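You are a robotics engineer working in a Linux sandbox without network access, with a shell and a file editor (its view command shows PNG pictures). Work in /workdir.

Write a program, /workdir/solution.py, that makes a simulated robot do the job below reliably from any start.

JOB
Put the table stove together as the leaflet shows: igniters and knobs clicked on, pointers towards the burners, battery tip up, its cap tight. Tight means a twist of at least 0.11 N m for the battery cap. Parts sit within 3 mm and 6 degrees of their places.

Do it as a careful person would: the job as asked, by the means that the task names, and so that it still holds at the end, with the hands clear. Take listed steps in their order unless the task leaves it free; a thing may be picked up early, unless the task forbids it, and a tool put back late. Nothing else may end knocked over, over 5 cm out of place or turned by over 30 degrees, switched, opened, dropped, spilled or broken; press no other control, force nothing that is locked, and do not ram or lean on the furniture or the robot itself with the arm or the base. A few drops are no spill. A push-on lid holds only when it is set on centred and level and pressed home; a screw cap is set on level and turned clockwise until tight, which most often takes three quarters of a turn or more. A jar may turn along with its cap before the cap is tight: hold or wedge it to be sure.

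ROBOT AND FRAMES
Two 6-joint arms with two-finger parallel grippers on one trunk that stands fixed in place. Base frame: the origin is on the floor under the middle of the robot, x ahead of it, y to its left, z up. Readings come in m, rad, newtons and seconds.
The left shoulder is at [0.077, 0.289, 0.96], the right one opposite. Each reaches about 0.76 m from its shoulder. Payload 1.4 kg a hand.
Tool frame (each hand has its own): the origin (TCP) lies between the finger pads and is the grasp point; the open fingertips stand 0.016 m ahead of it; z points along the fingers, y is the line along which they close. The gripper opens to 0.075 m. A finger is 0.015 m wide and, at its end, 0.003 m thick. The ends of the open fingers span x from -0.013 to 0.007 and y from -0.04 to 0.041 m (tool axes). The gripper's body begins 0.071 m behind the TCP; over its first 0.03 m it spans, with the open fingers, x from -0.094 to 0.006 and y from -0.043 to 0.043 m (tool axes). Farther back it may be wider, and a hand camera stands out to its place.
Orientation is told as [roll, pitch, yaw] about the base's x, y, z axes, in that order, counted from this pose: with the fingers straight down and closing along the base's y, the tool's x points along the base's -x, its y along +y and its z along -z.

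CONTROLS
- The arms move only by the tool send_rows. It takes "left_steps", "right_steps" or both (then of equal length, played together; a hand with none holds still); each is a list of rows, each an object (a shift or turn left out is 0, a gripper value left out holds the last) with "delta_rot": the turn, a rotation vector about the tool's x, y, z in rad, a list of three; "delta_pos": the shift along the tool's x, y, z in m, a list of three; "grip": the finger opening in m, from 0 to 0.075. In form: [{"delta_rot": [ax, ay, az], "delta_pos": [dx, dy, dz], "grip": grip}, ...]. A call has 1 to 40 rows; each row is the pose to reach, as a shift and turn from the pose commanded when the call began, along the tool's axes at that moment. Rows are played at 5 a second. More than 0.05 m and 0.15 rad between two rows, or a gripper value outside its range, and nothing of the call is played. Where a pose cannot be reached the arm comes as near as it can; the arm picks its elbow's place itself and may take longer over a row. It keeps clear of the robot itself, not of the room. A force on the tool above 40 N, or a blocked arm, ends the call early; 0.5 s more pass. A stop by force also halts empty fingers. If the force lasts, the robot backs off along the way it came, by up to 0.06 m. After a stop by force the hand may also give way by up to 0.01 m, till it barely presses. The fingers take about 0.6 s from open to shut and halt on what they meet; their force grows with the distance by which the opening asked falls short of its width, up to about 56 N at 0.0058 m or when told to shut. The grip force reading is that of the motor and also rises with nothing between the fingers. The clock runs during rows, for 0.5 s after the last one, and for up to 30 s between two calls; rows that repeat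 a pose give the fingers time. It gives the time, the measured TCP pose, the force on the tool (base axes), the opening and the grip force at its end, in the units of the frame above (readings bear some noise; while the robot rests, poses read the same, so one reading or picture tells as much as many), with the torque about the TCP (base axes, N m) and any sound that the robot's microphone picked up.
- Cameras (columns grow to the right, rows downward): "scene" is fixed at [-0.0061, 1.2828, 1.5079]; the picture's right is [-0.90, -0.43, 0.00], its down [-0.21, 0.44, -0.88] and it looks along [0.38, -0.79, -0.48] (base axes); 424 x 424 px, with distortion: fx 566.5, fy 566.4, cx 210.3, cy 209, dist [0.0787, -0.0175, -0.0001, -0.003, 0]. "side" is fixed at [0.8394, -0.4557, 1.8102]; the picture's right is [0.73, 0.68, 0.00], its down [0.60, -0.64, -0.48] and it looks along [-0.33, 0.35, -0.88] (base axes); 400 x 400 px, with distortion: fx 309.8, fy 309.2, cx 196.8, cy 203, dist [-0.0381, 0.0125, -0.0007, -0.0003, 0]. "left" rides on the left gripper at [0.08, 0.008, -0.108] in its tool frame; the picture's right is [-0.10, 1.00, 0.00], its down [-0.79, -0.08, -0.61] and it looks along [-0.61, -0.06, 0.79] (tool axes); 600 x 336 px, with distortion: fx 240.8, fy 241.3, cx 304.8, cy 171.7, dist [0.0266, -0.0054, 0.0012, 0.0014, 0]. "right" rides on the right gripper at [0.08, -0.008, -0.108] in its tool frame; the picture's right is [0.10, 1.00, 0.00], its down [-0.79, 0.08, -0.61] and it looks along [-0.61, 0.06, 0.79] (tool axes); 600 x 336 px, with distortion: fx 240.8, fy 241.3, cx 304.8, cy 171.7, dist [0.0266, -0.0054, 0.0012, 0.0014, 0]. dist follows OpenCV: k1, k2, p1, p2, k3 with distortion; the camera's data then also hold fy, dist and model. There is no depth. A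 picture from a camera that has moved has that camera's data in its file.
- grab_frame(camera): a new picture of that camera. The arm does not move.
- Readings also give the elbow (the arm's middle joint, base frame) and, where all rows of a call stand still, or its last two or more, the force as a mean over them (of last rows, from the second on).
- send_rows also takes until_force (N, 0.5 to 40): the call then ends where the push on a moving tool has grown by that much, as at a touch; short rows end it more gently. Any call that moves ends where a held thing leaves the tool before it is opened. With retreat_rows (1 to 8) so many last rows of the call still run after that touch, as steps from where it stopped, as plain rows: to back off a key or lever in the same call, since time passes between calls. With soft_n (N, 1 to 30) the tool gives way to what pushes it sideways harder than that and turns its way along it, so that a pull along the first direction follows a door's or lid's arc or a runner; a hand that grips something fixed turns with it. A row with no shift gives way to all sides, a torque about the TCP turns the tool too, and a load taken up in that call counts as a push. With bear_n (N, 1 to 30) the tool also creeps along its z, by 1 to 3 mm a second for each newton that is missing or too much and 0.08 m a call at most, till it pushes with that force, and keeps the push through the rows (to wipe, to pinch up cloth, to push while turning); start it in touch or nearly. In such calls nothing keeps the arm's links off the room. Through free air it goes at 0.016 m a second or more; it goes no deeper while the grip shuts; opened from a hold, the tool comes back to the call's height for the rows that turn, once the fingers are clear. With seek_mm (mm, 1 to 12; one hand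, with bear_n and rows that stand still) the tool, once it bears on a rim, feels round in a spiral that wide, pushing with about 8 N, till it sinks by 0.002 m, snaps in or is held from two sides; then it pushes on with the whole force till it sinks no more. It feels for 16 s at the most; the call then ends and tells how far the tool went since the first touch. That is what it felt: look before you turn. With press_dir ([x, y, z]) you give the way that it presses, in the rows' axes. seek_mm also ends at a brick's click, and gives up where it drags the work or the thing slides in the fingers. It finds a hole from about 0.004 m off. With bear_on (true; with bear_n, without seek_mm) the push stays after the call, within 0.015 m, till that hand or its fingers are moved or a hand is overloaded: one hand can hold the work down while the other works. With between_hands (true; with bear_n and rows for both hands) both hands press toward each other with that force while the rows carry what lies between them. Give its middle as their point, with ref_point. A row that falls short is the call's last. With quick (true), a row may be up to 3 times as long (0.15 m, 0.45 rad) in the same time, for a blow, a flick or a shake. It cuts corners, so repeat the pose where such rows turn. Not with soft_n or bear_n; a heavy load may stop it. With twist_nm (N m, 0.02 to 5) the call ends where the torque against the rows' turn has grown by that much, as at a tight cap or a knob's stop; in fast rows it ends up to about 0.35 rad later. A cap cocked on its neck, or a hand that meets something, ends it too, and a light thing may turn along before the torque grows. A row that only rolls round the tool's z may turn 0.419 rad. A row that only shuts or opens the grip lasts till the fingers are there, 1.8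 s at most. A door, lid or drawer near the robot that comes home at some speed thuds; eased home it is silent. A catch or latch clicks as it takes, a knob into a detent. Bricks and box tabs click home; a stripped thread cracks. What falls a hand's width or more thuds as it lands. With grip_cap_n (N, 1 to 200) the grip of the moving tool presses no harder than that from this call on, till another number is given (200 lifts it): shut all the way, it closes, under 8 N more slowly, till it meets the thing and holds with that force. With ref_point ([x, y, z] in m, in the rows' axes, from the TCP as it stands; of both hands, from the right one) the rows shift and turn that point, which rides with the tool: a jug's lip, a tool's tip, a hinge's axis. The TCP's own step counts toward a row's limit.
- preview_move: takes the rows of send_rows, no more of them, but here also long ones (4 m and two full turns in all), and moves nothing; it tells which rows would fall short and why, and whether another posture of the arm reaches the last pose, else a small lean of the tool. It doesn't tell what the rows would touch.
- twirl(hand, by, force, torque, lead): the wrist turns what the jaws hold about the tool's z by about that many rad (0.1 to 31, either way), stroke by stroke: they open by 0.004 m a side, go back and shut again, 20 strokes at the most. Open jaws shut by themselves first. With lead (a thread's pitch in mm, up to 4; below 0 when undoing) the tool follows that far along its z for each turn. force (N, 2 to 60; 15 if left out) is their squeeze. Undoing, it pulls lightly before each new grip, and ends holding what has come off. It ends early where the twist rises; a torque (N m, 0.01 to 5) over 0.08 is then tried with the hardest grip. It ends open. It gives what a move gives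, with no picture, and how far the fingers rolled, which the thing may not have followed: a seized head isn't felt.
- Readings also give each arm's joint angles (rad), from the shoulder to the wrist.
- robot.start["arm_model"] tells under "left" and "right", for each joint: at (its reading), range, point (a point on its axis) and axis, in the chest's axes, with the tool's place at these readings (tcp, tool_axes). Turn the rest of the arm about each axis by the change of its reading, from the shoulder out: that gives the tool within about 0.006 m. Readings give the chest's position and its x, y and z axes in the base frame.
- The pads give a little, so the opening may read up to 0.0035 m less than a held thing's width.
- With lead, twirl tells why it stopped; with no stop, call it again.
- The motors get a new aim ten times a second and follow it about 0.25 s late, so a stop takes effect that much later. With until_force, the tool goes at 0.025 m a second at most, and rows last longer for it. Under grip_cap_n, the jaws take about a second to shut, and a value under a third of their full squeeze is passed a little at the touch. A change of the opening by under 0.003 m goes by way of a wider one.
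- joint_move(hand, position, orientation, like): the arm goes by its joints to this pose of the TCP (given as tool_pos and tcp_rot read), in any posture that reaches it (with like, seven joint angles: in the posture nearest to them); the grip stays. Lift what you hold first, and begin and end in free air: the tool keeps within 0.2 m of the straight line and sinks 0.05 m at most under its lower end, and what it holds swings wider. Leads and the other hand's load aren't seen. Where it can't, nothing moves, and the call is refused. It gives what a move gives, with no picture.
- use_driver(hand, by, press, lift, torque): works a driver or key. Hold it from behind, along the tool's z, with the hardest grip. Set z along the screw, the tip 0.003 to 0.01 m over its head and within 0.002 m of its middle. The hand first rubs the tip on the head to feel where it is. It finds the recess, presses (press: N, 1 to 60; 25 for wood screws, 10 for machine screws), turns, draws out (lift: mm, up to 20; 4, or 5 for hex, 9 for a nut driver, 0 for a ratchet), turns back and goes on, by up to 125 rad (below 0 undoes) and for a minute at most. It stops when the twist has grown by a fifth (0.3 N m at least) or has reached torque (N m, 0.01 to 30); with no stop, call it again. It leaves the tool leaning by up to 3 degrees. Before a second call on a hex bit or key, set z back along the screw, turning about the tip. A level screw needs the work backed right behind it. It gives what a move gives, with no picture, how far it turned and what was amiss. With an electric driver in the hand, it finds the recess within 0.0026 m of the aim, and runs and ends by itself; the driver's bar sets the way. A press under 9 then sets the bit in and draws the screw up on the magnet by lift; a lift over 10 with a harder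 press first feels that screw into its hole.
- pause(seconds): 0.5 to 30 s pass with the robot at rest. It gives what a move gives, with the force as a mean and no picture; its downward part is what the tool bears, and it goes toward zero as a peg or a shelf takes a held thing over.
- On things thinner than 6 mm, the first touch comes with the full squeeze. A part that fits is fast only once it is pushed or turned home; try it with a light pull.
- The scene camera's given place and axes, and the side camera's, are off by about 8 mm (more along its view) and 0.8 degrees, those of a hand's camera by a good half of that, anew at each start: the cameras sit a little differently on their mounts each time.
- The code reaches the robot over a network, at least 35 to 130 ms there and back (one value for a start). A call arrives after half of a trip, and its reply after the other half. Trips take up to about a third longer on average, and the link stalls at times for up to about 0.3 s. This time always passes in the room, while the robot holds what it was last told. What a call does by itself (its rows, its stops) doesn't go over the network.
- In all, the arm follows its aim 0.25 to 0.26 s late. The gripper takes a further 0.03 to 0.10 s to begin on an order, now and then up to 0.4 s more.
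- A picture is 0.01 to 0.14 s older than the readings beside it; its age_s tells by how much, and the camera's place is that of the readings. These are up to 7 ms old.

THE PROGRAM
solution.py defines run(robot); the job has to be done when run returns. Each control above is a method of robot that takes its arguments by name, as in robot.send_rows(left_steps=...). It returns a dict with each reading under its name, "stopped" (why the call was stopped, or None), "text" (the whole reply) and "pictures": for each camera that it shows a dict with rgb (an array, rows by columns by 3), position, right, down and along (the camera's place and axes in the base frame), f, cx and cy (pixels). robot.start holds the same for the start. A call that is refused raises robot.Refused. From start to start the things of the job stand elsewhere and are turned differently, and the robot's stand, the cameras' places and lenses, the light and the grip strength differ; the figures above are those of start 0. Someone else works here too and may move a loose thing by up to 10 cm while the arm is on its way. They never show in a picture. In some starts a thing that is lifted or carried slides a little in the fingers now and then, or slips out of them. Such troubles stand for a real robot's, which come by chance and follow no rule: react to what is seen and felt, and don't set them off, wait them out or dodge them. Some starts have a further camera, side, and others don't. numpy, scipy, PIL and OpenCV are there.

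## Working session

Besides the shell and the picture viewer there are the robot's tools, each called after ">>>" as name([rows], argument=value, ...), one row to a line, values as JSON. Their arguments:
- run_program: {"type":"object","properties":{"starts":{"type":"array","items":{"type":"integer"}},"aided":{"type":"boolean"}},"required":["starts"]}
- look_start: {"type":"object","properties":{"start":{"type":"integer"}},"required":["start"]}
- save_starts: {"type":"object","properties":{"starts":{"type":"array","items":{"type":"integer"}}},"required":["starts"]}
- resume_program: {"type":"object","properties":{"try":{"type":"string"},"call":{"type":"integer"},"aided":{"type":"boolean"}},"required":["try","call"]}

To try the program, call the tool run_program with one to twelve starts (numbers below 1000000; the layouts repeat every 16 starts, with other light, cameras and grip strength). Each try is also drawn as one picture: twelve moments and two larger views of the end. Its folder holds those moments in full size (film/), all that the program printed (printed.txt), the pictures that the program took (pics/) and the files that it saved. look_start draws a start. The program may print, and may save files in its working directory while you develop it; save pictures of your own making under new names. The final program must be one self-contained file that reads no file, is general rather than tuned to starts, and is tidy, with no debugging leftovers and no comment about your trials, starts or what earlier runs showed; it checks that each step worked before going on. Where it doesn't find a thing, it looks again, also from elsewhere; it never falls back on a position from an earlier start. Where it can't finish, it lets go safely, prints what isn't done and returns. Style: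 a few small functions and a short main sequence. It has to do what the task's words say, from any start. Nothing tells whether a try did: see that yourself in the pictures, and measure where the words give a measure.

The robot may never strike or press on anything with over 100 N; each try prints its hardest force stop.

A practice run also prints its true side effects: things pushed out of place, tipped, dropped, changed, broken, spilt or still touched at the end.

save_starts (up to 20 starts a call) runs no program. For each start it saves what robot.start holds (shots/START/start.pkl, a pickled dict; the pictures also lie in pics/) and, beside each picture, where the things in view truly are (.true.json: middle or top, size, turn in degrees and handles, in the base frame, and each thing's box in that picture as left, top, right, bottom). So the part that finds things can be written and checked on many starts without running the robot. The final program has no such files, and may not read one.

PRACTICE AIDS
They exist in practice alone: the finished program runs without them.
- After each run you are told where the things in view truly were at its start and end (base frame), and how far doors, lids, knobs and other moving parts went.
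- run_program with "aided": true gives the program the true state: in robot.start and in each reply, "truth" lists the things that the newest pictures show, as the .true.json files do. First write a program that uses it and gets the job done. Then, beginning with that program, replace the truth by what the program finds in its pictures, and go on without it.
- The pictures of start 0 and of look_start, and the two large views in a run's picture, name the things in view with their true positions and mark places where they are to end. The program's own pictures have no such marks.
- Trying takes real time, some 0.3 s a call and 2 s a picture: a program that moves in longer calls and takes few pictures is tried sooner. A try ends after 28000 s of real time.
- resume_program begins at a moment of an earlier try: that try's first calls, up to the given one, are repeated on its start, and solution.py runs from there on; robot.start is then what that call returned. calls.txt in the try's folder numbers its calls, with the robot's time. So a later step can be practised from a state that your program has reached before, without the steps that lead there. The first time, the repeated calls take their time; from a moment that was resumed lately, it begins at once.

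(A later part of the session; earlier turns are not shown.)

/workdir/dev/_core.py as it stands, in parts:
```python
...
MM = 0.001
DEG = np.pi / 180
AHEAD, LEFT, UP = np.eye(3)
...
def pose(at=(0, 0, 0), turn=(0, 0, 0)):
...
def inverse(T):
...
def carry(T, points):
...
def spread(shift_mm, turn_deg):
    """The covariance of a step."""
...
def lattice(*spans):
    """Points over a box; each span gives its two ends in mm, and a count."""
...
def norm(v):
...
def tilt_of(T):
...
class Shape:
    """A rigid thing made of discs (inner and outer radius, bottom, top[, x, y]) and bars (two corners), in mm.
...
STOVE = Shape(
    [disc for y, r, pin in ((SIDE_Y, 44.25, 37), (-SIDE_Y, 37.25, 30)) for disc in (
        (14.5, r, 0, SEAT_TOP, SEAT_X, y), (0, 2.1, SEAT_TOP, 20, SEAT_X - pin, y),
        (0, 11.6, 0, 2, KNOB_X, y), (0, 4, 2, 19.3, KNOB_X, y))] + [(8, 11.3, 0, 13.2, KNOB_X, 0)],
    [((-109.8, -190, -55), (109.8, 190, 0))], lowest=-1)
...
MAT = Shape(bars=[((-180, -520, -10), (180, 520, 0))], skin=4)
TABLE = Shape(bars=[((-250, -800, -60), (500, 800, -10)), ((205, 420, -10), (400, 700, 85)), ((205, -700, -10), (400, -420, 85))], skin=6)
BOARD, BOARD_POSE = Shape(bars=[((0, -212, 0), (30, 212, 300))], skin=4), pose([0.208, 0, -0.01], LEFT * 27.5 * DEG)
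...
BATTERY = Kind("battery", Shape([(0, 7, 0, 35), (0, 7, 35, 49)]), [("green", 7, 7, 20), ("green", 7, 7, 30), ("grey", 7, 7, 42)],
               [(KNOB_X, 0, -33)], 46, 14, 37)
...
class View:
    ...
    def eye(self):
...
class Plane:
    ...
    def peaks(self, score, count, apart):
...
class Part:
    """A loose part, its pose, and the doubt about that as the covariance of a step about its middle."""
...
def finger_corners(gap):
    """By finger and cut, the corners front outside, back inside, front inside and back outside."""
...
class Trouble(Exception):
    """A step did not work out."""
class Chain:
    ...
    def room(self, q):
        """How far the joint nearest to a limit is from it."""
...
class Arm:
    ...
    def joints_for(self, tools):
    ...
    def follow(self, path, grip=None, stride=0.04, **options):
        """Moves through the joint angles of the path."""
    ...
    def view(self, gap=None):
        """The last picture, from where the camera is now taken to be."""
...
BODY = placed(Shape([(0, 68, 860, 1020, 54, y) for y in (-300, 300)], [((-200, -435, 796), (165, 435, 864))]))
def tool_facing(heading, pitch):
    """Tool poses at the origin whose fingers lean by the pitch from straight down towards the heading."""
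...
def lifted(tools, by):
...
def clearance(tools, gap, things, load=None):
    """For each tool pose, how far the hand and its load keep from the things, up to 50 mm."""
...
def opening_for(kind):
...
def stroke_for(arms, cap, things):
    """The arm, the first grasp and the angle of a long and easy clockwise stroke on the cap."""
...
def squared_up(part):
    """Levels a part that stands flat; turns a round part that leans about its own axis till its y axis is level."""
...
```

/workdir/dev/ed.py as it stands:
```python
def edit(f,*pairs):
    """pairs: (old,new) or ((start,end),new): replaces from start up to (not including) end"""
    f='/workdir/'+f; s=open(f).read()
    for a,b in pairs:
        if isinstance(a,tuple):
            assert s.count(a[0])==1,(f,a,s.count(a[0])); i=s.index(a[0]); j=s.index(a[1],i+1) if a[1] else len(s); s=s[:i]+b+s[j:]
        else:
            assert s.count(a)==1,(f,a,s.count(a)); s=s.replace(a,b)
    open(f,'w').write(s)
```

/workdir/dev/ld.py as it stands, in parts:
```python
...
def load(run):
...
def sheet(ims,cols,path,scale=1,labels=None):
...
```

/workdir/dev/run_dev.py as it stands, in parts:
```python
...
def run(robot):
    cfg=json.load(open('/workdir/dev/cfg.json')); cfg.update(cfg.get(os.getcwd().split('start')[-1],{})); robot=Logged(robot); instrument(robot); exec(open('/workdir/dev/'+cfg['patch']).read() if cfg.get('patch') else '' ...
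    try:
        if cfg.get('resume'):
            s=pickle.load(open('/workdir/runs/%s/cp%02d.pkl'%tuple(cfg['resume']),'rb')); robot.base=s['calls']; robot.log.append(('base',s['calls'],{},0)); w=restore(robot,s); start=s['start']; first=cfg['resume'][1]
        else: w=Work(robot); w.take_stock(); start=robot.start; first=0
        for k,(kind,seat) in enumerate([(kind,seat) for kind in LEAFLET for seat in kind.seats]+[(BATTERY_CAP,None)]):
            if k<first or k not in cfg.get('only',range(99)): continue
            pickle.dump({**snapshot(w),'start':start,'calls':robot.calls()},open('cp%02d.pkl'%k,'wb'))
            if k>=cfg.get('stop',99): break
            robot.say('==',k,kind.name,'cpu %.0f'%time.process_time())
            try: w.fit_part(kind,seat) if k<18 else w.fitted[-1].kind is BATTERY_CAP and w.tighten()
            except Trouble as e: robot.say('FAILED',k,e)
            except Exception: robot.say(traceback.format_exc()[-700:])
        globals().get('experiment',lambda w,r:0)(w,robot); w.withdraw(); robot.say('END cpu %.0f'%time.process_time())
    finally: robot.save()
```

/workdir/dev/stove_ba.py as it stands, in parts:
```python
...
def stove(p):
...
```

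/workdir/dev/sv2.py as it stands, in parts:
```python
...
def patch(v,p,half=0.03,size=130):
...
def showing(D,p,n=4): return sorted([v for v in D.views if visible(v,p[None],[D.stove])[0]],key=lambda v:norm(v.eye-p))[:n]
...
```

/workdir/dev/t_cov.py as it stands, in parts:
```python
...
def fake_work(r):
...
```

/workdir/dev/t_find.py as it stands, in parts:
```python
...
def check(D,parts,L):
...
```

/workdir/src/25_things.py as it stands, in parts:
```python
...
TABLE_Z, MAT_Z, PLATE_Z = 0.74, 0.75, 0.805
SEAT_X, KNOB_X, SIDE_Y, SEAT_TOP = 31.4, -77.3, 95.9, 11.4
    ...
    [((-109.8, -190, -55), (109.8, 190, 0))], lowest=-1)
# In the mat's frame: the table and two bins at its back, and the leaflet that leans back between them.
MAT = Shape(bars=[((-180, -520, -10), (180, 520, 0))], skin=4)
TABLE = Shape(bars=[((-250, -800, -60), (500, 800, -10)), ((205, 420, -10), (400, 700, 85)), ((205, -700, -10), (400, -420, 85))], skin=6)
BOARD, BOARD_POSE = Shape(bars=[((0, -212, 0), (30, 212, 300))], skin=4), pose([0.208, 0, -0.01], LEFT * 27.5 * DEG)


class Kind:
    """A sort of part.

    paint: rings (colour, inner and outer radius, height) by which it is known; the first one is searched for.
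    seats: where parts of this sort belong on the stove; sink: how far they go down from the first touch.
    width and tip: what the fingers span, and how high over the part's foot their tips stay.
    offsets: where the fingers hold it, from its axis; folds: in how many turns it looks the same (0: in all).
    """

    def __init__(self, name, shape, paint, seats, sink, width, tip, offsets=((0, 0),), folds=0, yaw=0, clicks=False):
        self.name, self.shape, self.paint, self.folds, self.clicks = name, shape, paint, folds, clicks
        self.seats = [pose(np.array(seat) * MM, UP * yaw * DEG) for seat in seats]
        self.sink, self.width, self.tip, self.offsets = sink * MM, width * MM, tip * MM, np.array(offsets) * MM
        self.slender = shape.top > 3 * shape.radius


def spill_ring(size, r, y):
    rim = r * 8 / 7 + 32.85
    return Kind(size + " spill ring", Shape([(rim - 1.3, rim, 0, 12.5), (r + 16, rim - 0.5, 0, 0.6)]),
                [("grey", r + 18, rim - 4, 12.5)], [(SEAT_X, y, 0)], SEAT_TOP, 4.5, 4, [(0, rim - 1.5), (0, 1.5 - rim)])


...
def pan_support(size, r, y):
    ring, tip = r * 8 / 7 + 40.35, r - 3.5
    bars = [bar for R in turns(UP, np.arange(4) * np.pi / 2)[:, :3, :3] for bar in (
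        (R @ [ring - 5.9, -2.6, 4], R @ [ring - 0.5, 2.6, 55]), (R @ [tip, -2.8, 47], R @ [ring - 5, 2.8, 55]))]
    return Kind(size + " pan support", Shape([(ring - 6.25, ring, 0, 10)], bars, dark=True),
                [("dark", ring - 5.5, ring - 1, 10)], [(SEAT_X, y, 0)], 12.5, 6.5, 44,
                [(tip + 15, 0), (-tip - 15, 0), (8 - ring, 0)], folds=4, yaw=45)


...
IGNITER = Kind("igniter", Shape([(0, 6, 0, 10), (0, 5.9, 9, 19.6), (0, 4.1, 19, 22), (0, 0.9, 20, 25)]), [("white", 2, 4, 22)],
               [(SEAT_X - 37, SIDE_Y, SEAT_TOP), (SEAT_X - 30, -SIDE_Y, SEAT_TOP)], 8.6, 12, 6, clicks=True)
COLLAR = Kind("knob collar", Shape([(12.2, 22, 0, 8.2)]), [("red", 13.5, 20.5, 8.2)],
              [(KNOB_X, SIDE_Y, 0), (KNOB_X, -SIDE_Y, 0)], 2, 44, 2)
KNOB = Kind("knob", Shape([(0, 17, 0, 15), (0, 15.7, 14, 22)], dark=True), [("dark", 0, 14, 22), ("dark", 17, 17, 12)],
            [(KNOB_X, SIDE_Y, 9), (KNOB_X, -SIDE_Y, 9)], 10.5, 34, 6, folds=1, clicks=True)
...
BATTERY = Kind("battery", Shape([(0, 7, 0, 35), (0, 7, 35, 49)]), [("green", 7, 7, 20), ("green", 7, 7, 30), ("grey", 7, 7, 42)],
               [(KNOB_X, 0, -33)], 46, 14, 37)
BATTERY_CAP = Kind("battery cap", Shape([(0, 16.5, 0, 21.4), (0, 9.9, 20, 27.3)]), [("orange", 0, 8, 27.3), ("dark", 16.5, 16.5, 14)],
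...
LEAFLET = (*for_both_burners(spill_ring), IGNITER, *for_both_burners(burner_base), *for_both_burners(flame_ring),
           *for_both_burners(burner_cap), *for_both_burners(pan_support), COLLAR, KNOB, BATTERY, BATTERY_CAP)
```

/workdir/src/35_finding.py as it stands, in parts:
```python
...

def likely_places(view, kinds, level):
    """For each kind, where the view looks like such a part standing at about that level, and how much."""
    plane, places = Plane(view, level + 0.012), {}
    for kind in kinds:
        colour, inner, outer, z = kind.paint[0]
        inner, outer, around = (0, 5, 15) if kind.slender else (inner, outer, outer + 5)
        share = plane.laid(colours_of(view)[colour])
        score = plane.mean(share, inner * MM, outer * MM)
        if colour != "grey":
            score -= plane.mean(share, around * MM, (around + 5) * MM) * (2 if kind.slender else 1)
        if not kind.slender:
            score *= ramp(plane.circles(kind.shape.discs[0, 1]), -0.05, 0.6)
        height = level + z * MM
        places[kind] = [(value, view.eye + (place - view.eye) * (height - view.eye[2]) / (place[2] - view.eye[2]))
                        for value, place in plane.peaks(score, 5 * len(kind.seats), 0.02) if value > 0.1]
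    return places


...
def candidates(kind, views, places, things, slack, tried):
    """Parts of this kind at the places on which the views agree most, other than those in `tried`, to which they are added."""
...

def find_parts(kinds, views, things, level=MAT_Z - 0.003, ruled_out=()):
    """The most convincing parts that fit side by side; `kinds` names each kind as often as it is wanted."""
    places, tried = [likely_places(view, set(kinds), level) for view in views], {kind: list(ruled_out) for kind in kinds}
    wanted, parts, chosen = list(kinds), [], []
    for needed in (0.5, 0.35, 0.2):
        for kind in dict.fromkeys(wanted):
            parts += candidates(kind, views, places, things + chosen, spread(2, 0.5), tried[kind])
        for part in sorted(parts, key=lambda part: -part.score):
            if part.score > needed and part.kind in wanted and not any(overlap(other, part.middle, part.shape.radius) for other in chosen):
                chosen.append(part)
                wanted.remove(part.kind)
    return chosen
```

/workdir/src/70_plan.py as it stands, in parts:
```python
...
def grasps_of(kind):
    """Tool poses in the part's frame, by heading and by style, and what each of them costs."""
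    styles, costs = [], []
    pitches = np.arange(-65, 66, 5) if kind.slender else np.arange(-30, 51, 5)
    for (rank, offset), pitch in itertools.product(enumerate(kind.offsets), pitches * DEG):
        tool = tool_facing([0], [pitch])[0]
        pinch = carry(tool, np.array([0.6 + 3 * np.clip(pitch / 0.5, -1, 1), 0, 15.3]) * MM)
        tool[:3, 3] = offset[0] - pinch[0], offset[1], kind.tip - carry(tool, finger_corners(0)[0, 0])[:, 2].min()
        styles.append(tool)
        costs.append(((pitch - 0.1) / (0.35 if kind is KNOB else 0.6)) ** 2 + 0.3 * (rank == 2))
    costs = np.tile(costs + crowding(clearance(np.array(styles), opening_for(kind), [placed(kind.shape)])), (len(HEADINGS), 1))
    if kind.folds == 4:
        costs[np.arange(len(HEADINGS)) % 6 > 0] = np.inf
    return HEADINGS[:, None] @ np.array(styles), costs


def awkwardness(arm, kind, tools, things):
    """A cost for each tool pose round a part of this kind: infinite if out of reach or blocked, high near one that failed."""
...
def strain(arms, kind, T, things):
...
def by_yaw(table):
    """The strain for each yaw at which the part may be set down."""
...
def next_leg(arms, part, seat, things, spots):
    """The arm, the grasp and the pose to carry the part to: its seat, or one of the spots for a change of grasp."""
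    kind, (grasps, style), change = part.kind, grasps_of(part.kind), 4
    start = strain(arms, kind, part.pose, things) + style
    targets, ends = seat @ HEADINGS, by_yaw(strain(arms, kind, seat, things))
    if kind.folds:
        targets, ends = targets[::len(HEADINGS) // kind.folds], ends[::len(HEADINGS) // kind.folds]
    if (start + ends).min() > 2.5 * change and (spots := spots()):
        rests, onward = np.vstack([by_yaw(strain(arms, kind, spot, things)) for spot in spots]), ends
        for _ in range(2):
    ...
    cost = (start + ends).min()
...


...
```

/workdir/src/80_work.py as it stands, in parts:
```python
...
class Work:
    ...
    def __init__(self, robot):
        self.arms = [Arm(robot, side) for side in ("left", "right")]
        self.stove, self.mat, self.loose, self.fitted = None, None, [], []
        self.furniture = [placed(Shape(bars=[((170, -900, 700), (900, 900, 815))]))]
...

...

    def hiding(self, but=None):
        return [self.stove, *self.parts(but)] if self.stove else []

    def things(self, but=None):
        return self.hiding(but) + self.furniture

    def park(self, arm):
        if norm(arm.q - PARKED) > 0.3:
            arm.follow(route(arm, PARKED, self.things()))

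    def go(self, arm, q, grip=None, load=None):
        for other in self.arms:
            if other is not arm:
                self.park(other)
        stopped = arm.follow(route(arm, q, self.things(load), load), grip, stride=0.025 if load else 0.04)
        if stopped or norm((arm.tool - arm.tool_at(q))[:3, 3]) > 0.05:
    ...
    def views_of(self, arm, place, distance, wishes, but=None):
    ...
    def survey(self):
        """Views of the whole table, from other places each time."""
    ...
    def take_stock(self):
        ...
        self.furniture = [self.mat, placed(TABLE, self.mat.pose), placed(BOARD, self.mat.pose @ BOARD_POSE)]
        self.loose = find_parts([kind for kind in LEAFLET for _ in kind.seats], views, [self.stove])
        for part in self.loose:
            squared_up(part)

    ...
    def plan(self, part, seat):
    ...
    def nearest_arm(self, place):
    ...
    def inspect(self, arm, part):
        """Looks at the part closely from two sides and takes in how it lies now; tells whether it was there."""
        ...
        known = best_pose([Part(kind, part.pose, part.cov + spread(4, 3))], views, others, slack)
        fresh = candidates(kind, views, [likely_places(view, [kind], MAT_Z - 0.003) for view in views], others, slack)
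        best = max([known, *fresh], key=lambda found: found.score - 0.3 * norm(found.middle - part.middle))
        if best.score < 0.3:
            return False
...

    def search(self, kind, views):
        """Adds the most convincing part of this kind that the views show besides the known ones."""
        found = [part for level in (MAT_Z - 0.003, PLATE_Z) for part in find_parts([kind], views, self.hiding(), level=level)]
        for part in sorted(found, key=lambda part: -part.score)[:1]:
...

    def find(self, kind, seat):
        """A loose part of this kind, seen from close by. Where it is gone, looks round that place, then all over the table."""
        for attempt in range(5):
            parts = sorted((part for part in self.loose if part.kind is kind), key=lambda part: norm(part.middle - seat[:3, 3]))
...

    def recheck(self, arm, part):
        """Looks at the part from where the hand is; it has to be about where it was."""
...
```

View /workdir/v/a.png

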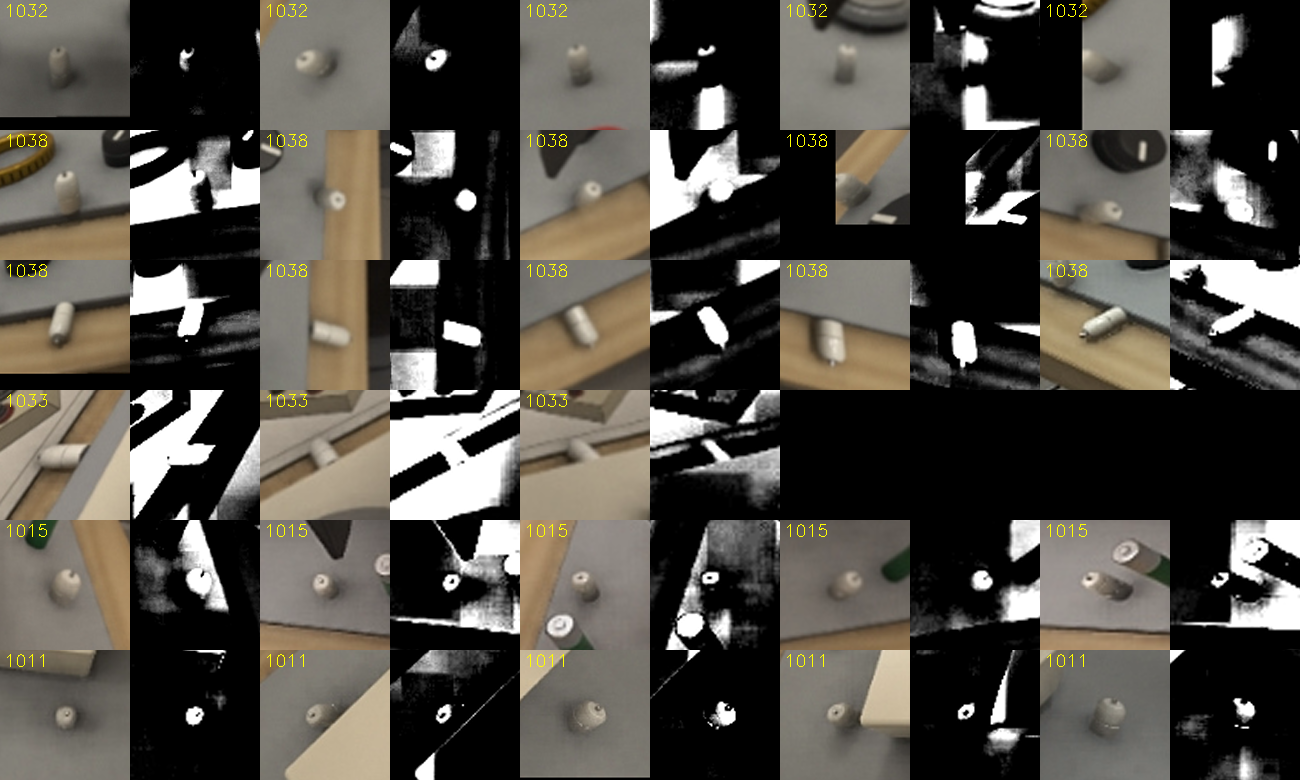

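```bash
cd /workdir; cat > /tmp/e1.py <<'EOF'
import sys; sys.path.insert(0,'/workdir/dev')
from ed import edit
edit('src/35_finding.py',
 (('def find_parts(','    wanted, parts, chosen'),'''def find_parts(kinds, views, things, possible, level=MAT_Z - 0.003):
    """The most convincing parts that fit side by side at possible places; `kinds` names each kind as often as it is wanted."""
    places, tried = [likely_places(view, set(kinds), level, possible) for view in views], {kind: [] for kind in kinds}
'''),
 ('def likely_places(view, kinds, level):','def likely_places(view, kinds, level, possible):'),
 ('''        places[kind] = [(value, view.eye + (place - view.eye) * (height - view.eye[2]) / (place[2] - view.eye[2]))
                        for value, place in plane.peaks(score, 5 * len(kind.seats), 0.02) if value > 0.1]
''','''        peaks = [(value, view.eye + (place - view.eye) * (height - view.eye[2]) / (place[2] - view.eye[2]))
                 for value, place in plane.peaks(score, 20 * len(kind.seats), 0.02) if value > 0.1]
        places[kind] = [(value, place) for value, place in peaks if possible(kind, place)][:5 * len(kind.seats)]
'''))
edit('src/25_things.py',
 ('''# In the mat's frame: the table and two bins at its back, and the leaflet that leans back between them.
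''','''# In the mat's frame: the table and two bins at its back, the leaflet that leans back between them, and the mat's label.
'''),
 ('''LEFT * 27.5 * DEG)
''','''LEFT * 27.5 * DEG)
LABEL = Shape(bars=[((-190, 485, -10), (-165, 525, 30))])
'''))
edit('src/80_work.py',
 ('self.stove, self.mat, self.loose, self.fitted = None, None, [], []','self.stove, self.mat, self.loose, self.fitted, self.ruled_out = None, None, [], [], []'),
 (('    def hiding(self','    def park('),'''    def things(self, but=None):
        return [self.stove] * bool(self.stove) + self.parts(but) + self.furniture

    def hiding(self, but=None):
        return [*self.things(but), BODY]

    def possible(self, kind, place):
        """Whether the place is on the free part of the table, and not one at which this kind was looked for in vain."""
        x, y, _ = carry(inverse(self.mat.pose), place)
        return -0.3 < x < 0.225 and abs(y) < 0.66 and not any(k is kind and norm(place - at) < 0.02 for k, at in self.ruled_out)

'''),
 ('''        self.loose = find_parts([kind for kind in LEAFLET for _ in kind.seats], views, [self.stove])
''','''        self.ruled_out = [(IGNITER, place) for place in carry(self.mat.pose, LABEL)]
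        self.loose = find_parts([kind for kind in LEAFLET for _ in kind.seats], views, self.hiding(), self.possible)
'''),
 ('''        fresh = candidates(kind, views, [likely_places(view, [kind], MAT_Z - 0.003) for view in views], others, slack)
''','''        places = [likely_places(view, [kind], part.pose[2, 3] - 0.003, self.possible) for view in views]
        fresh = candidates(kind, views, places, others, slack, [])
'''),
 ('if best.score < 0.3:','if best.score < (0.2 if kind is IGNITER else 0.3):'),
 ('find_parts([kind], views, self.hiding(), level=level)','find_parts([kind], views, self.hiding(), self.possible, level)'),
 (('        for attempt in range(5):','    def recheck'),'''        for attempt in range(7):
            parts = sorted((part for part in self.loose if part.kind is kind), key=lambda part: norm(part.middle - seat[:3, 3]))
            if not parts:
                if not self.search(kind, self.survey()):
                    self.ruled_out = []
                continue
            part, arm = parts[0], self.nearest_arm(parts[0].middle)
            with contextlib.suppress(Trouble):
                arm = self.plan(part, seat).arm
            if self.inspect(arm, part):
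                return part
            self.loose.remove(part)
            self.ruled_out.append((kind, part.middle))
            if attempt < 2:
                self.search(kind, self.views_of(self.nearest_arm(part.middle), part.middle, 0.29, ((-60, -5), (0, -20), (60, -5))))
        raise Trouble("it was not found")

'''))
edit('src/25_things.py',('LABEL = Shape(bars=[((-190, 485, -10), (-165, 525, 30))])','LABEL = lattice((-178, -178, 1), (490, 510, 2), (10, 10, 1))'))
EOF
python /tmp/e1.py; cat dev/plan_test.py | head -40; sed -i 's/w.rng=np.random.default_rng(s\[.calls.\])/w.rng=np.random.default_rng(s["calls"]); w.ruled_out=[(IGNITER,p) for p in carry(s["mat"],LABEL)]/' dev/run_dev.py; ls runs | grep -E '^01[46]' | tr '\n' ' '; python -c "
import pickle
s=pickle.load(open('/workdir/runs/014_start1008/cp00.pkl','rb')); print(s.keys(), s['arms'][0].keys())"
```

```text
from det import *
def Sim(n):
    st=pickle.load(open(f'/workdir/shots/{n}/start.pkl','rb')); return [Arm(SimpleNamespace(start=st),s) for s in ('left','right')]
K={k.name:k for k in LEAFLET}
for n in map(int,sys.argv[1:]):
    arms=Sim(n); tr=truth(n); b=[t for t in tr if t['name']=='table stove body'][0]
    stove=Th(STOVE,pose([*b['centre'][:2],PLATE_Z],UP*(b['yaw']+90)*DEG)@pose([-0.009,0,0])); parts=[]
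    if n<12: V,s2=prepared(16+n); mat=mat_under(s2,V); mat.shape=Shape(bars=[(mat.shape.bars[0]+np.r_[stove.pose[:2,3]-s2.pose[:2,3],0])/MM])
    else: mat=Th(Shape(bars=[((270,-550,740),(720,500,750))]),np.eye(4))
    for t in tr:
        if t is b: continue
        k=K[names(t['name'])]; R=pose(turn=UP*(t['yaw']+(45 if k.folds==4 else 0))*DEG)
        if t['tilt']>60: R=R@pose(turn=LEFT*np.pi/2)
        parts.append(Part(k,pose(t['centre'])@R@pose(-UP*k.shape.top/2),spread(1,1)))
    out=[]; t0=time.time()
    for k in LEAFLET:
        for seat in k.seats:
            c=[p for p in parts if p.kind is k and not hasattr(p,'done')]; S=stove.pose@seat
            if not c: p=Part(k,S,spread(1,1)); p.done=1; parts.append(p); continue
            p=min(c,key=lambda p:norm(p.middle-S[:3,3])); things=[stove,mat]+[x for x in parts if x is not p]; txt=k.name[0]+k.name.split()[-1][:4]+':'
            try:
                for _ in range(4):
                    leg=next_leg(arms,p,S,things,lambda:free_spots(k,stove,mat,things)); p.pose=leg.target
                    txt+='%s%d(%.0f)'%(leg.arm.side[0].upper(),round(np.degrees(np.arccos(-leg.grasp[2,2]))),leg.cost)
                    if leg.last: break
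            except Trouble: txt+='XXX'
            p.pose=S; p.done=1; out.append(txt)
    print(n,mat.shape.bars[0,:,:2].ravel(),round(time.time()-t0),*out)
014_start1008 014_start1009 014_start1010 014_start1011 014_start1012 014_start1013 014_start1014 014_start1015 014_start1016 014_start1018 014_start1020 014_start1021 016_start1025 016_start1027 016_start1029 016_start1032 016_start1033 016_start1035 016_start1036 016_start1038 016_start1039 dict_keys(['arms', 'stove', 'mat', 'loose', 'fitted', 'start', 'calls']) dict_keys(['side', 'error', 'cov', 'sure', 'droop', 'grey', 'aim', 'sounds', 'reading', 'q', 'gap', 'looked_from', 'mount'])
```

```bash
cd /workdir; cat > dev/plan_test.py <<'EOF'
from t_cov import *
from t_find import check
BY={int(r[-4:])%16:r for r in RUNS if r[:3] in('014','016')}
def stocked(L):
    r=BY[L]; w,D=fake_work(r); f=f'/workdir/dev/cache/st_{r}.pkl'; w.loose=[]
    if not os.path.exists(f):
        P=find_parts([k for k in LEAFLET for _ in k.seats],D.views,w.hiding(),w.possible); check(D,P,L)
        for p in P: squared_up(p)
        pickle.dump([(p.kind.name,p.pose,p.cov,p.score) for p in P],open(f,'wb'))
    for n,T,c,s in pickle.load(open(f,'rb')): w.loose.append(Part(KK[n],T,c)); w.loose[-1].score=s
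    return w,D
def dry(w,L):
    out=[]; t0=time.time()
    for k in LEAFLET:
        for seat in k.seats:
            c=[p for p in w.loose if p.kind is k]; S=w.stove.pose@seat; txt=''
            if not c: w.fitted.append(Part(k,S,spread(1,1))); out.append('none'); continue
            p=min(c,key=lambda p:norm(p.middle-S[:3,3]))
            try:
                for _ in range(4):
                    leg=w.plan(p,S); p.pose=leg.target; txt+='%s%.0f'%(leg.arm.side[0].upper(),leg.cost)
                    if leg.last: break
            except Trouble: txt+='XX'
            p.pose=S; w.loose.remove(p); w.fitted.append(p); out.append(txt)
    try: a,g,ang=stroke_for(w.arms,p,w.things(p)); out.append('%s%.0f'%(a.side[0],ang/DEG))
    except Trouble: out.append('xx')
    print('L%d'%L,'%.0fs'%(time.time()-t0),*out,flush=True)
if __name__=='__main__':
    for L in map(int,sys.argv[1:]): dry(stocked(L)[0],L)
EOF
python dev/plan_test.py 0 2 4 6 8 10 12 14 > /tmp/a.txt 2>&1 & python dev/plan_test.py 1 3 5 7 9 11 13 15 > /tmp/b.txt 2>&1; wait; cat /tmp/a.txt /tmp/b.txt | cut -c1-260
```

```text
L0 18  | low battery 0.37 igniter 0.39 | other: knob 0.75 (556,-297), battery cap 0.75 (381,194), igniter 0.43 (518,-231)
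L0 12s L8 R6 L3 R3 L2 R2 L3 R3 L7 R8 L1 R1 L3 R4 L1 R2 XX L2 l120
L2 18  | low igniter 0.43 rner base 0.59 | other: knob 0.85 (419,-441), battery cap 0.73 (252,-23), igniter 0.42 (272,183)
L2 27s L7 R6 L2 XX L2 R3 L3 R3 L6 R6 L0 R0 L3 R3 L1 R1 XX R2 r135
L4 18  | low battery 0.27 igniter 0.32 | other: knob 0.81 (346,-513), battery cap 0.77 (388,-300), igniter 0.43 (447,171)
L4 16s L7 R6 L2 R3 L2 R2 L6 R3 L8 R8 L0 R1 R3 R3 L2 R1 XX R1 r135
L6 18  | low igniter 0.37 battery 0.54 | other: battery cap 0.78 (397,276), knob 0.50 (385,-498), igniter 0.36 (264,64)
L6 16s L7 R7 L4 R4 L2 R2 L3 R5 L6 R7 L0 R0 R4 L3 L3 R5 XX L1 l135
L8 18  | low igniter 0.39 lame ring 0.41 | other: knob 0.75 (376,-471), battery cap 0.69 (353,203), igniter 0.31 (371,341)
L8 12s L6 R7 L2 R2 L2 R4 L3 R10 L7 R7 L1 R1 L2 R4 L1 R1 XX L1 l135
L10 18 MISS small burner cap | low knob 0.35 igniter 0.44 | other: knob 0.83 (242,-167), battery cap 0.68 (211,-360) t24, small burner cap 0.52 (610,-577) t22, igniter 0.35 (208,66)
L10 37s L6 R7 R2 XX L2 R2 L3 R4 L7 XX L0 R0 L5 R3 R2 L14R1 XX R8 r135
L12 18  | low igniter 0.44 lame ring 0.54 | other: knob 0.84 (353,-453), battery cap 0.67 (251,-271), igniter 0.44 (290,-105)
L12 15s L5 R6 L3 R2 R2 R2 L4 R2 L9 R5 L1 R0 L5 R2 L2 R1 XX R2 r135
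L14 18 MISS igniter | low rner base 0.57 pill ring 0.59 | other: battery cap 0.68 (351,-49), knob 0.67 (356,-357), igniter 0.33 (375,288), igniter 0.31 (797,230) t92
L14 22s L6 XX L2 XX L2 R2 L4 R3 L10 R8 L1 R2 L4 R3 L1 R1 XX R2 r120
L1 18  | low igniter 0.50 rner base 0.58 | other: knob 0.86 (472,-234), battery cap 0.74 (451,235), igniter 0.49 (539,-166)
L1 8s L6 R10 L3 R4 L4 R3 L4 L3 L7 R8 L2 R2 L4 R5 L1 R2 XX L2 l135
L3 18  | low igniter 0.48 rner base 0.59 | other: knob 0.80 (282,-244), battery cap 0.63 (257,9) t23, igniter 0.51 (611,-31)
L3 24s L7 R6 XX R3 R4 R2 L3 R2 L7 R6 L0 R0 L4 R3 L1 R1 XX L2 r135
L5 18  | low igniter 0.35 rner base 0.54 | other: battery cap 0.74 (401,7), knob 0.67 (533,-473), igniter 0.25 (753,-147) t85
L5 25s L6 R6 XX L11 L2 R2 L4 R3 L8 R8 L1 R1 L3 L5 L2 R4 XX R2 r135
L7 18 MISS igniter | low rner base 0.57 urner cap 0.60 | other: knob 0.80 (324,-466), battery cap 0.79 (396,-312), igniter 0.45 (359,-269), igniter 0.45 (620,440) t90
L7 22s L5 R7 R3 XX L2 R2 L4 R3 L7 R6 L1 R0 L4 R3 L2 R1 XX R1 r135
L9 18  | low igniter 0.23 rner base 0.58 | other: knob 0.72 (418,-16), battery cap 0.68 (354,-42), igniter 0.51 (346,69)
L9 20s L6 R8 XX R3 L2 R2 L3 R4 L7 R7 L1 R1 L4 R2 L2 L2 XX L1 l135
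L11 18  | low igniter 0.39 urner cap 0.50 | other: knob 0.83 (523,-318), battery cap 0.73 (442,-223), igniter 0.44 (399,-204)
L11 22s L10 R8 R3 L4 L7R2 R3 L11R3 R3 L16R8 R8 L2 R2 R6 XX R10R5 XX XX R7 xx
L13 18  | low igniter 0.43 rner base 0.67 | other: battery cap 0.78 (305,22), knob 0.70 (286,-89), igniter 0.48 (242,-143)
L13 15s L6 R7 L2 L2 L2 R2 L4 R3 L6 R7 L0 R0 L3 R3 L5 L4 XX L1 l135
L15 18  | low igniter 0.51 knob 0.55 | other: knob 0.82 (298,-30), battery cap 0.73 (281,-367), igniter 0.43 (246,-97)
L15 17s L5 R6 L2 R2 L2 R2 L3 R2 L7 R5 L0 R0 L3 R3 L3 L3 XX R1 r135
```

```bash
cd /workdir; cat > /tmp/e1.py <<'EOF'
import sys; sys.path.insert(0,'/workdir/dev')
from ed import edit
edit('src/25_things.py',
 ('''    seats: where parts of this sort belong on the stove; sink: how far they go down from the first touch.
''','''    seats: where parts of this sort belong on the stove; sink: how far they go down from the first touch;
    drop: how much of that they fall, as the fingers can't follow.
'''),
 ('folds=0, yaw=0, clicks=False):','folds=0, yaw=0, drop=0, clicks=False):'),
 ('''        self.sink, self.width, self.tip, self.offsets = sink * MM, width * MM, tip * MM, np.array(offsets) * MM
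        self.slender = shape.top > 3 * shape.radius
''','''        self.sink, self.drop, self.width, self.tip = np.array([sink, drop, width, tip]) * MM
        self.offsets, self.slender = np.array(offsets) * MM, shape.top > 3 * shape.radius
'''),
 ('[(KNOB_X, 0, -33)], 46, 14, 37)','[(KNOB_X, 0, -33)], 46, 14, 37, drop=12)'))
edit('src/70_plan.py',('by_yaw(strain(arms, kind, seat, things))','by_yaw(strain(arms, kind, lifted(seat, kind.drop), things))'))
EOF
python /tmp/e1.py; cat > dev/t_why.py <<'EOF'
from plan_test import *
for spec in sys.argv[1:]:
    L,name,i=spec.split(':'); w,D=stocked(int(L)); k=[k for k in LEAFLET if k.name.endswith(name)][0]
    for kk in LEAFLET[:LEAFLET.index(k)]:
        for s,p in zip(kk.seats,[p for p in w.loose if p.kind is kk]): p.pose=w.stove.pose@s
    p=sorted([p for p in w.loose if p.kind is k],key=lambda p:-tilt_of(p.pose))[int(i)]; g,style=grasps_of(k); th=w.things(p)
    print(spec,'at',p.middle*1e3,'axis',p.pose[:3,2],'mat',carry(inverse(w.mat.pose),p.middle)*1e3)
    f=lambda t:' '.join('%.0f'%x if np.isfinite(x) else '.' for x in t)
    print(' style',f(style[0]))
    for a in w.arms:
        T=p.pose@g; room=a.chain.room(a.joints_for(T)); print(' ',a.side,'reach',f((room>.02).sum(0)),'\n    start',f(awkwardness(a,k,T,th).min(0)))
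        for s in k.seats: print('    end  ',f(awkwardness(a,k,lifted(w.stove.pose@s,k.drop)@g,th).min(0)))
EOF
python dev/t_why.py 2:igniter:0 0:battery:0 "14:small spill ring:0" 3:igniter:0 3:igniter:1
```

```text
2:igniter:0 at [244.37  50.56 747.58] axis [-1.    0.04  0.06] mat [-207.5    76.51   -2.42]
 style 4 4 3 3 2 2 2 1 1 1 1 0 0 0 0 0 0 0 0 1 1 1 1 2 2 3 3
  left reach 7 7 8 7 7 7 7 8 8 8 8 9 12 16 10 12 11 10 10 9 9 8 8 7 7 7 7 
    start . . . . . . . . . . . . . . . . . . . . . . . . . . .
    end   . . . 9 2 2 2 2 2 1 1 1 1 1 1 1 1 1 2 2 2 2 2 2 2 2 2
    end   . . . 13 13 3 3 3 3 4 . . . . . . . . 4 2 2 2 2 2 2 2 2
  right reach 7 6 6 6 6 6 7 7 8 8 8 9 11 16 13 12 11 10 10 9 8 8 8 8 8 6 6 
    start . . . . . . . . . . . . . . . . . . . . . . . . . . .
    end   . . . 11 2 2 2 2 2 2 2 2 . . . . . 2 2 2 2 2 2 2 2 2 2
    end   . . . 6 2 2 2 2 2 1 1 1 1 1 1 1 1 1 2 2 2 2 2 2 2 2 2
0:battery:0 at [328.28  11.31 746.  ] axis [ 1.   -0.02 -0.03] mat [-212.94  -13.77   -4.  ]
 style 4 4 3 3 2 2 2 1 1 1 1 0 0 0 0 0 0 0 0 1 1 1 1 2 2 3 3
  left reach 0 0 0 0 0 0 0 0 0 0 0 0 0 0 0 0 0 0 0 0 0 0 0 0 0 3 5 
    start . . . . . . . . . . . . . . . . . . . . . . . . . . .
    end   11 4 3 2 2 2 2 2 2 2 2 2 2 3 4 . 1 1 1 1 1 1 1 1 1 1 1
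  right reach 0 0 0 0 0 0 0 0 0 0 0 0 0 0 0 0 0 0 0 0 0 0 0 0 3 5 5 
    start . . . . . . . . . . . . . . . . . . . . . . . . . . .
    end   10 3 2 2 1 1 1 2 2 2 2 2 2 4 . . . 1 1 1 1 1 1 1 1 1 1
14:small spill ring:0 at [ 717.68 -384.18  752.97] axis [ 0.14 -0.01  0.99] mat [ 199.26 -329.99    2.97]
 style 7 4 3 3 2 2 2 2 2 2 2 3 3 3 3 4 4 7 4 3 3 2 2 2 2 2 2 2 3 3 3 3 4 4
  left reach 0 0 0 0 0 0 0 0 0 0 0 0 0 0 0 0 0 0 0 0 0 0 0 0 0 0 0 0 0 0 0 0 0 0 
    start . . . . . . . . . . . . . . . . . . . . . . . . . . . . . . . . . .
    end   . . . . . . . . . . . . . . . 3 3 . . . . . . . . . . . . . . . 4 3
  right reach 0 0 0 0 0 0 0 0 0 0 0 0 0 0 0 0 0 0 0 0 0 0 0 0 0 0 0 0 0 0 0 0 0 0 
    start . . . . . . . . . . . . . . . . . . . . . . . . . . . . . . . . . .
    end   2 2 2 3 3 3 4 6 . . 3 3 3 3 3 3 3 2 2 2 2 2 3 3 5 . 5 3 3 3 3 3 3 3
3:igniter:0 at [605.36 -17.28 761.36] axis [0. 0. 1.] mat [160.14 -56.43  11.36]
 style 4 4 3 3 2 2 2 1 1 1 1 0 0 0 0 0 0 0 0 1 1 1 1 2 2 3 3
  left reach 0 0 0 0 0 0 0 0 0 0 0 0 0 0 0 0 0 0 0 0 0 3 5 5 7 7 7 
    start . . . . . . . . . . . . . . . . . . . . . . . . . . .
    end   . . . 9 2 2 2 2 2 1 1 1 1 1 1 1 1 1 2 2 2 2 2 2 2 2 2
    end   . . . 13 13 2 2 2 2 2 4 . . . . . . . 2 2 2 2 2 2 2 2 2
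  right reach 0 0 0 0 0 0 0 0 0 0 0 0 0 0 0 0 0 0 0 3 6 7 8 8 8 9 9 
    start . . . . . . . . . . . . . . . . . . . . . . . . . . .
    end   . . . 14 3 3 3 3 3 3 . . . . . . . . 3 2 2 2 2 2 2 2 2
    end   . . . 6 2 2 2 2 2 1 1 1 1 1 1 1 1 1 2 2 2 2 2 2 2 2 2
3:igniter:1 at [ 321.25 -144.34  760.91] axis [0. 0. 1.] mat [-125.28 -180.51   10.91]
 style 4 4 3 3 2 2 2 1 1 1 1 0 0 0 0 0 0 0 0 1 1 1 1 2 2 3 3
  left reach 3 3 3 4 4 4 4 4 4 4 4 4 4 3 2 0 9 11 11 11 11 11 11 11 11 11 11 
    start . . . . . 13 1 1 1 1 1 1 1 2 . . . 12 3 1 1 1 1 1 1 3 .
    end   . . . 9 2 2 2 2 2 1 1 1 1 1 1 1 1 1 2 2 2 2 2 2 2 2 2
    end   . . . 13 13 2 2 2 2 2 4 . . . . . . . 2 2 2 2 2 2 2 2 2
  right reach 10 10 12 12 14 18 19 18 18 18 18 17 17 17 16 16 15 15 15 14 13 13 12 12 11 10 7 
    start . . . . . 1 1 1 1 1 1 2 2 5 . . . 10 3 2 2 1 1 1 1 2 .
    end   . . . 14 3 3 3 3 3 3 . . . . . . . . 3 2 2 2 2 2 2 2 2
    end   . . . 6 2 2 2 2 2 1 1 1 1 1 1 1 1 1 2 2 2 2 2 2 2 2 2
```

```bash
cd /workdir; cat > /tmp/e1.py <<'EOF'
import sys; sys.path.insert(0,'/workdir/dev')
from ed import edit
edit('src/25_things.py',
 ('''    offsets: where the fingers hold it, from its axis; folds: in how many turns it looks the same (0: in all).
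''','''    offsets: other holds, from its axis and that height; folds: in how many turns it looks the same (0: in all).
'''),
 ('offsets=((0, 0),)','offsets=((0, 0, 0),)'),
 ('[(0, rim - 1.5), (0, 1.5 - rim)]','[(0, rim - 1.5, 0), (0, 1.5 - rim, 0)]'),
 ('[(tip + 15, 0), (-tip - 15, 0), (8 - ring, 0)]','[(tip + 15, 0, 0), (-tip - 15, 0, 0), (8 - ring, 0, 0)]'),
 ('8.6, 12, 6, clicks=True)','8.6, 12, 6,\n               [(0, 0, 0), (0, 0, 7)], clicks=True)'))
edit('src/70_plan.py',
 (('    styles, costs = [], []','    costs = np.tile('),'''    styles, costs, pitches = [], [], np.r_[-30:20:5, 20:60:2.5]
    if kind.slender:
        pitches = np.r_[-120:-60:10, -65:-30:5, pitches, 60, 65, 70:121:10]
    for (rank, offset), pitch in itertools.product(enumerate(kind.offsets), pitches * DEG):
        tool = tool_facing([0], [pitch])[0]
        pinch = carry(tool, np.array([0.6 + 3 * np.clip(pitch / 0.5, -1, 1), 0, 15.3]) * MM)
        corners = carry(tool, finger_corners(0)[0, 0]) - pinch * AHEAD
        deeper = np.sign(pitch) * max(0.004 - (np.sign(pitch) * corners[:, 0]).max(), 0)
        tool[:3, 3] = offset + [deeper - pinch[0], 0, kind.tip - corners[:, 2].min()]
        if offset[2] == 0 or 0.3 < pitch < 0.8:
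            styles.append(tool)
            costs.append(min((pitch - 0.1) / (0.35 if kind is KNOB else 0.6), 2.5, key=abs) ** 2 + 0.3 * (rank == 2) + offset[2] / 0.002)
'''))
EOF
python /tmp/e1.py; python dev/plan_test.py 0 2 10 14 > /tmp/a.txt 2>&1 & python dev/plan_test.py 3 4 11 15 > /tmp/b.txt 2>&1; wait; cat /tmp/a.txt /tmp/b.txt | cut -c1-260;  python dev/t_why.py "14:small spill ring:0" 3:igniter:0 | grep -v end
```

```text
L0 20s L8 R6 L3 R3 L2 R2 L3 R3 L7 R8 L1 R1 L3 R4 L1 R2 L18R2 L2 l120
L2 35s L7 R6 L2 R29R7 L2 R3 L3 R3 L6 R6 L0 R0 L3 R3 L1 R1 R1 R2 r135
L10 43s L6 R7 R2 L12 L2 R2 L3 R4 L7 XX L0 R0 L5 R3 R2 L14R1 R2 R8 r135
L14 27s L6 R10 L2 XX L2 R2 L4 R3 L10 R8 L1 R2 L4 R3 L1 R1 R2 R2 r120
L3 27s L7 R6 XX R3 R4 R2 L3 R2 L7 R6 L0 R0 L4 R3 L1 R1 R2 L2 r135
L4 24s L7 R6 L2 R3 L2 R2 L6 R3 L8 R8 L0 R1 R3 R3 L2 R1 XX R1 r135
L11 25s L10 R8 R3 L4 L8 R3 L11R3 R3 L14 R8 L2 R2 R6 XX R10R5 XX R5 R7 xx
L15 14s L5 R6 L2 R2 L2 R2 L3 R2 L7 R5 L0 R0 L3 R3 L3 L3 R1 R1 r135
14:small spill ring:0 at [ 717.68 -384.18  752.97] axis [ 0.14 -0.01  0.99] mat [ 199.26 -329.99    2.97]
 style 7 4 3 3 2 2 2 2 2 2 2 3 3 3 3 3 3 3 3 3 4 4 4 4 4 5 7 4 3 3 2 2 2 2 2 2 2 3 3 3 3 3 3 3 3 3 4 4 4 4 4 5
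  left reach 0 0 0 0 0 0 0 0 0 0 0 0 0 0 0 0 0 0 0 0 0 0 0 0 0 0 0 0 0 0 0 0 0 0 0 0 0 0 0 0 0 0 0 0 0 0 0 0 0 0 0 0 
    start . . . . . . . . . . . . . . . . . . . . . . . . . . . . . . . . . . . . . . . . . . . . . . . . . . . .
  right reach 0 0 0 0 0 0 0 0 0 0 0 0 0 0 0 0 0 0 0 0 0 0 0 0 0 1 0 0 0 0 0 0 0 0 0 0 0 0 0 0 0 0 0 0 0 0 0 0 0 0 0 2 
    start . . . . . . . . . . . . . . . . . . . . . . . . . 2 . . . . . . . . . . . . . . . . . . . . . . . . . 2
3:igniter:0 at [605.36 -17.28 761.36] axis [0. 0. 1.] mat [160.14 -56.43  11.36]
 style 6 6 6 6 6 5 4 4 3 3 2 2 2 1 1 1 1 0 0 0 0 0 0 0 0 0 1 1 1 1 1 1 1 1 2 2 2 2 2 3 3 4 5 6 6 6 6 4 4 4 4 4 4 4 5 5 5 5
  left reach 0 0 0 0 0 0 0 0 0 0 0 0 0 0 0 0 0 0 0 0 0 0 0 0 0 0 0 0 0 0 0 3 3 5 5 5 6 7 7 7 7 7 8 7 7 0 0 0 0 0 0 0 0 0 0 2 3 5 
    start . . . . . . . . . . . . . . . . . . . . . . . . . . . . . . . . . . . . . . . . . . . . . . . . . . . . . . . . . .
  right reach 0 0 0 0 0 1 0 0 0 0 0 0 0 0 0 0 0 0 0 0 0 0 0 0 0 0 0 3 5 6 7 7 7 8 8 8 8 8 8 9 9 9 9 10 0 0 0 0 0 0 0 3 5 6 6 7 7 8 
    start . . . . . . . . . . . . . . . . . . . . . . . . . . . . . . . . . . . . . . . . . . . . . . . . . . . . . . . . . .
```

```bash
cd /workdir; cat > dev/t_why2.py <<'EOF'
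from plan_test import *
for spec in sys.argv[1:]:
    L,name,i=spec.split(':'); w,D=stocked(int(L)); k=[k for k in LEAFLET if k.name.endswith(name)][0]
    for kk in LEAFLET[:LEAFLET.index(k)]:
        for s,p in zip(kk.seats,[p for p in w.loose if p.kind is kk]): p.pose=w.stove.pose@s
    p=sorted([p for p in w.loose if p.kind is k],key=lambda p:-tilt_of(p.pose))[int(i)]; g,style=grasps_of(k); th=w.things(p)
    print(spec,'at',p.middle*1e3,'axis',p.pose[:3,2],'stove',carry(inverse(w.stove.pose),p.middle)*1e3)
    for a in w.arms:
        T=(p.pose@g).reshape(-1,4,4); T=T[a.chain.room(a.joints_for(T))>.02]
        if not len(T): continue
        G=np.array([clearance(lifted(T,.002),(opening_for(k),k.width),[t]) for t in th]+[clearance(a.chain.tool(a.joints_for(T)),k.width,[BODY])]); N=[getattr(getattr(t,'kind',None),'name',['stove','table','board','mat'][[STOVE,TABLE,BOARD,MAT].index(t.shape)] if not hasattr(t,'kind') else '') for t in th]+['body']
        for j in np.argsort(-G.min(0))[:3]: print(' ',a.side,'pitch %.0f head %.0f z %.0f'%(np.arccos(-T[j,2,2])/DEG,np.arctan2(T[j,1,2],T[j,0,2])/DEG,T[j,2,3]*1e3),*['%s %.1f'%(N[m],G[m,j]*1e3) for m in np.argsort(G[:,j])[:2]])
EOF
python dev/t_why2.py 3:igniter:0 4:battery:0 9:igniter:0; python - <<'EOF'
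import sys; sys.path.insert(0,'/workdir/dev')
from plan_test import *
w,D=stocked(4)
print([ (t['name'],t['centre'],t['tilt'],t['yaw']) for t in D.truth if t['name']=='battery'], [(carry(inverse(D.M),p.middle),p.pose[:3,2]) for p in w.loose if p.kind is BATTERY])
a=w.arms[1]; print(a.chain.limits, a.chain.links, a.chain.foot, a.chain.points[1], a.chain.tip[:3,3]-a.chain.wrist)
EOF
```

```text
3:igniter:0 at [605.36 -17.28 761.36] axis [0. 0. 1.] stove [148.19 -54.29 -43.64]
  left pitch 40 head -45 z 777 stove -14.6 large spill ring -3.8
  left pitch 40 head -30 z 777 stove -14.6 large spill ring -2.5
  left pitch 42 head -30 z 777 stove -20.6 large spill ring 0.1
  right pitch 30 head 30 z 778 stove -2.4 small spill ring 8.4
  right pitch 30 head 15 z 778 stove -2.4 small spill ring 9.5
  right pitch 30 head 45 z 778 stove -3.7 small spill ring -3.3
4:battery:0 at [ 692.28 -258.61  758.08] axis [ 0.98 -0.18 -0.02] stove [ 180.2  -173.86  -46.92]
  right pitch 64 head 46 z 764 mat -5.1 stove -4.4
  right pitch 76 head 49 z 761 table -13.0 mat -9.9
  right pitch 90 head 69 z 758 table -29.2 mat -7.2
9:igniter:0 at [737.5   85.16 753.14] axis [ 0.    1.   -0.03] stove [175.73  48.13 -51.86]
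  left pitch 49 head -29 z 762 stove -26.7 mat -6.8
  left pitch 66 head -37 z 758 table -26.7 stove -26.5
  left pitch 60 head -1 z 759 stove -26.9 mat -6.7
[('battery', [0.703, -0.244, 0.765], 45, 34.0)] [(array([ 0.7 , -0.24,  0.76]), array([ 0.98, -0.18, -0.02]))]
[[-2.58  3.02]
 [-1.54  2.06]
 [ 0.44  3.05]
 [-1.54  1.54]
 [ 0.03  3.11]
 [-2.06  2.06]] [0.26+0.j   0.25-0.06j 0.07+0.j  ] [ 0.06 -0.3   0.92] [ 0.08 -0.3   0.96] [0.04 0.   0.17]
```

```bash
cd /workdir; python dev/t_miss.py 2>/dev/null; cat > /tmp/v.py <<'EOF'
import sys; sys.path.insert(0,'/workdir/dev')
from plan_test import *
ims=[];lab=[]
for L,name in((4,'battery'),(0,'battery'),(14,'small spill ring')):
    w,D=stocked(L); p=[t['p'] for t in D.truth if t['name']==name][0]; print([(t['tilt'],t['yaw']) for t in D.truth if t['name']==name])
    for v in (showing(D,p,5)+[None]*5)[:5]: ims.append(patch(v,p,.05 if L<14 else .1,240) if v else np.zeros((240,240,3),np.uint8)); lab.append(str(L))
sheet(ims,5,'v/a.png',1,lab)
EOF
python /tmp/v.py
```

```text
[(45, 34.0)]
[(90, -91.0)]
[(8, 100.0)]
```

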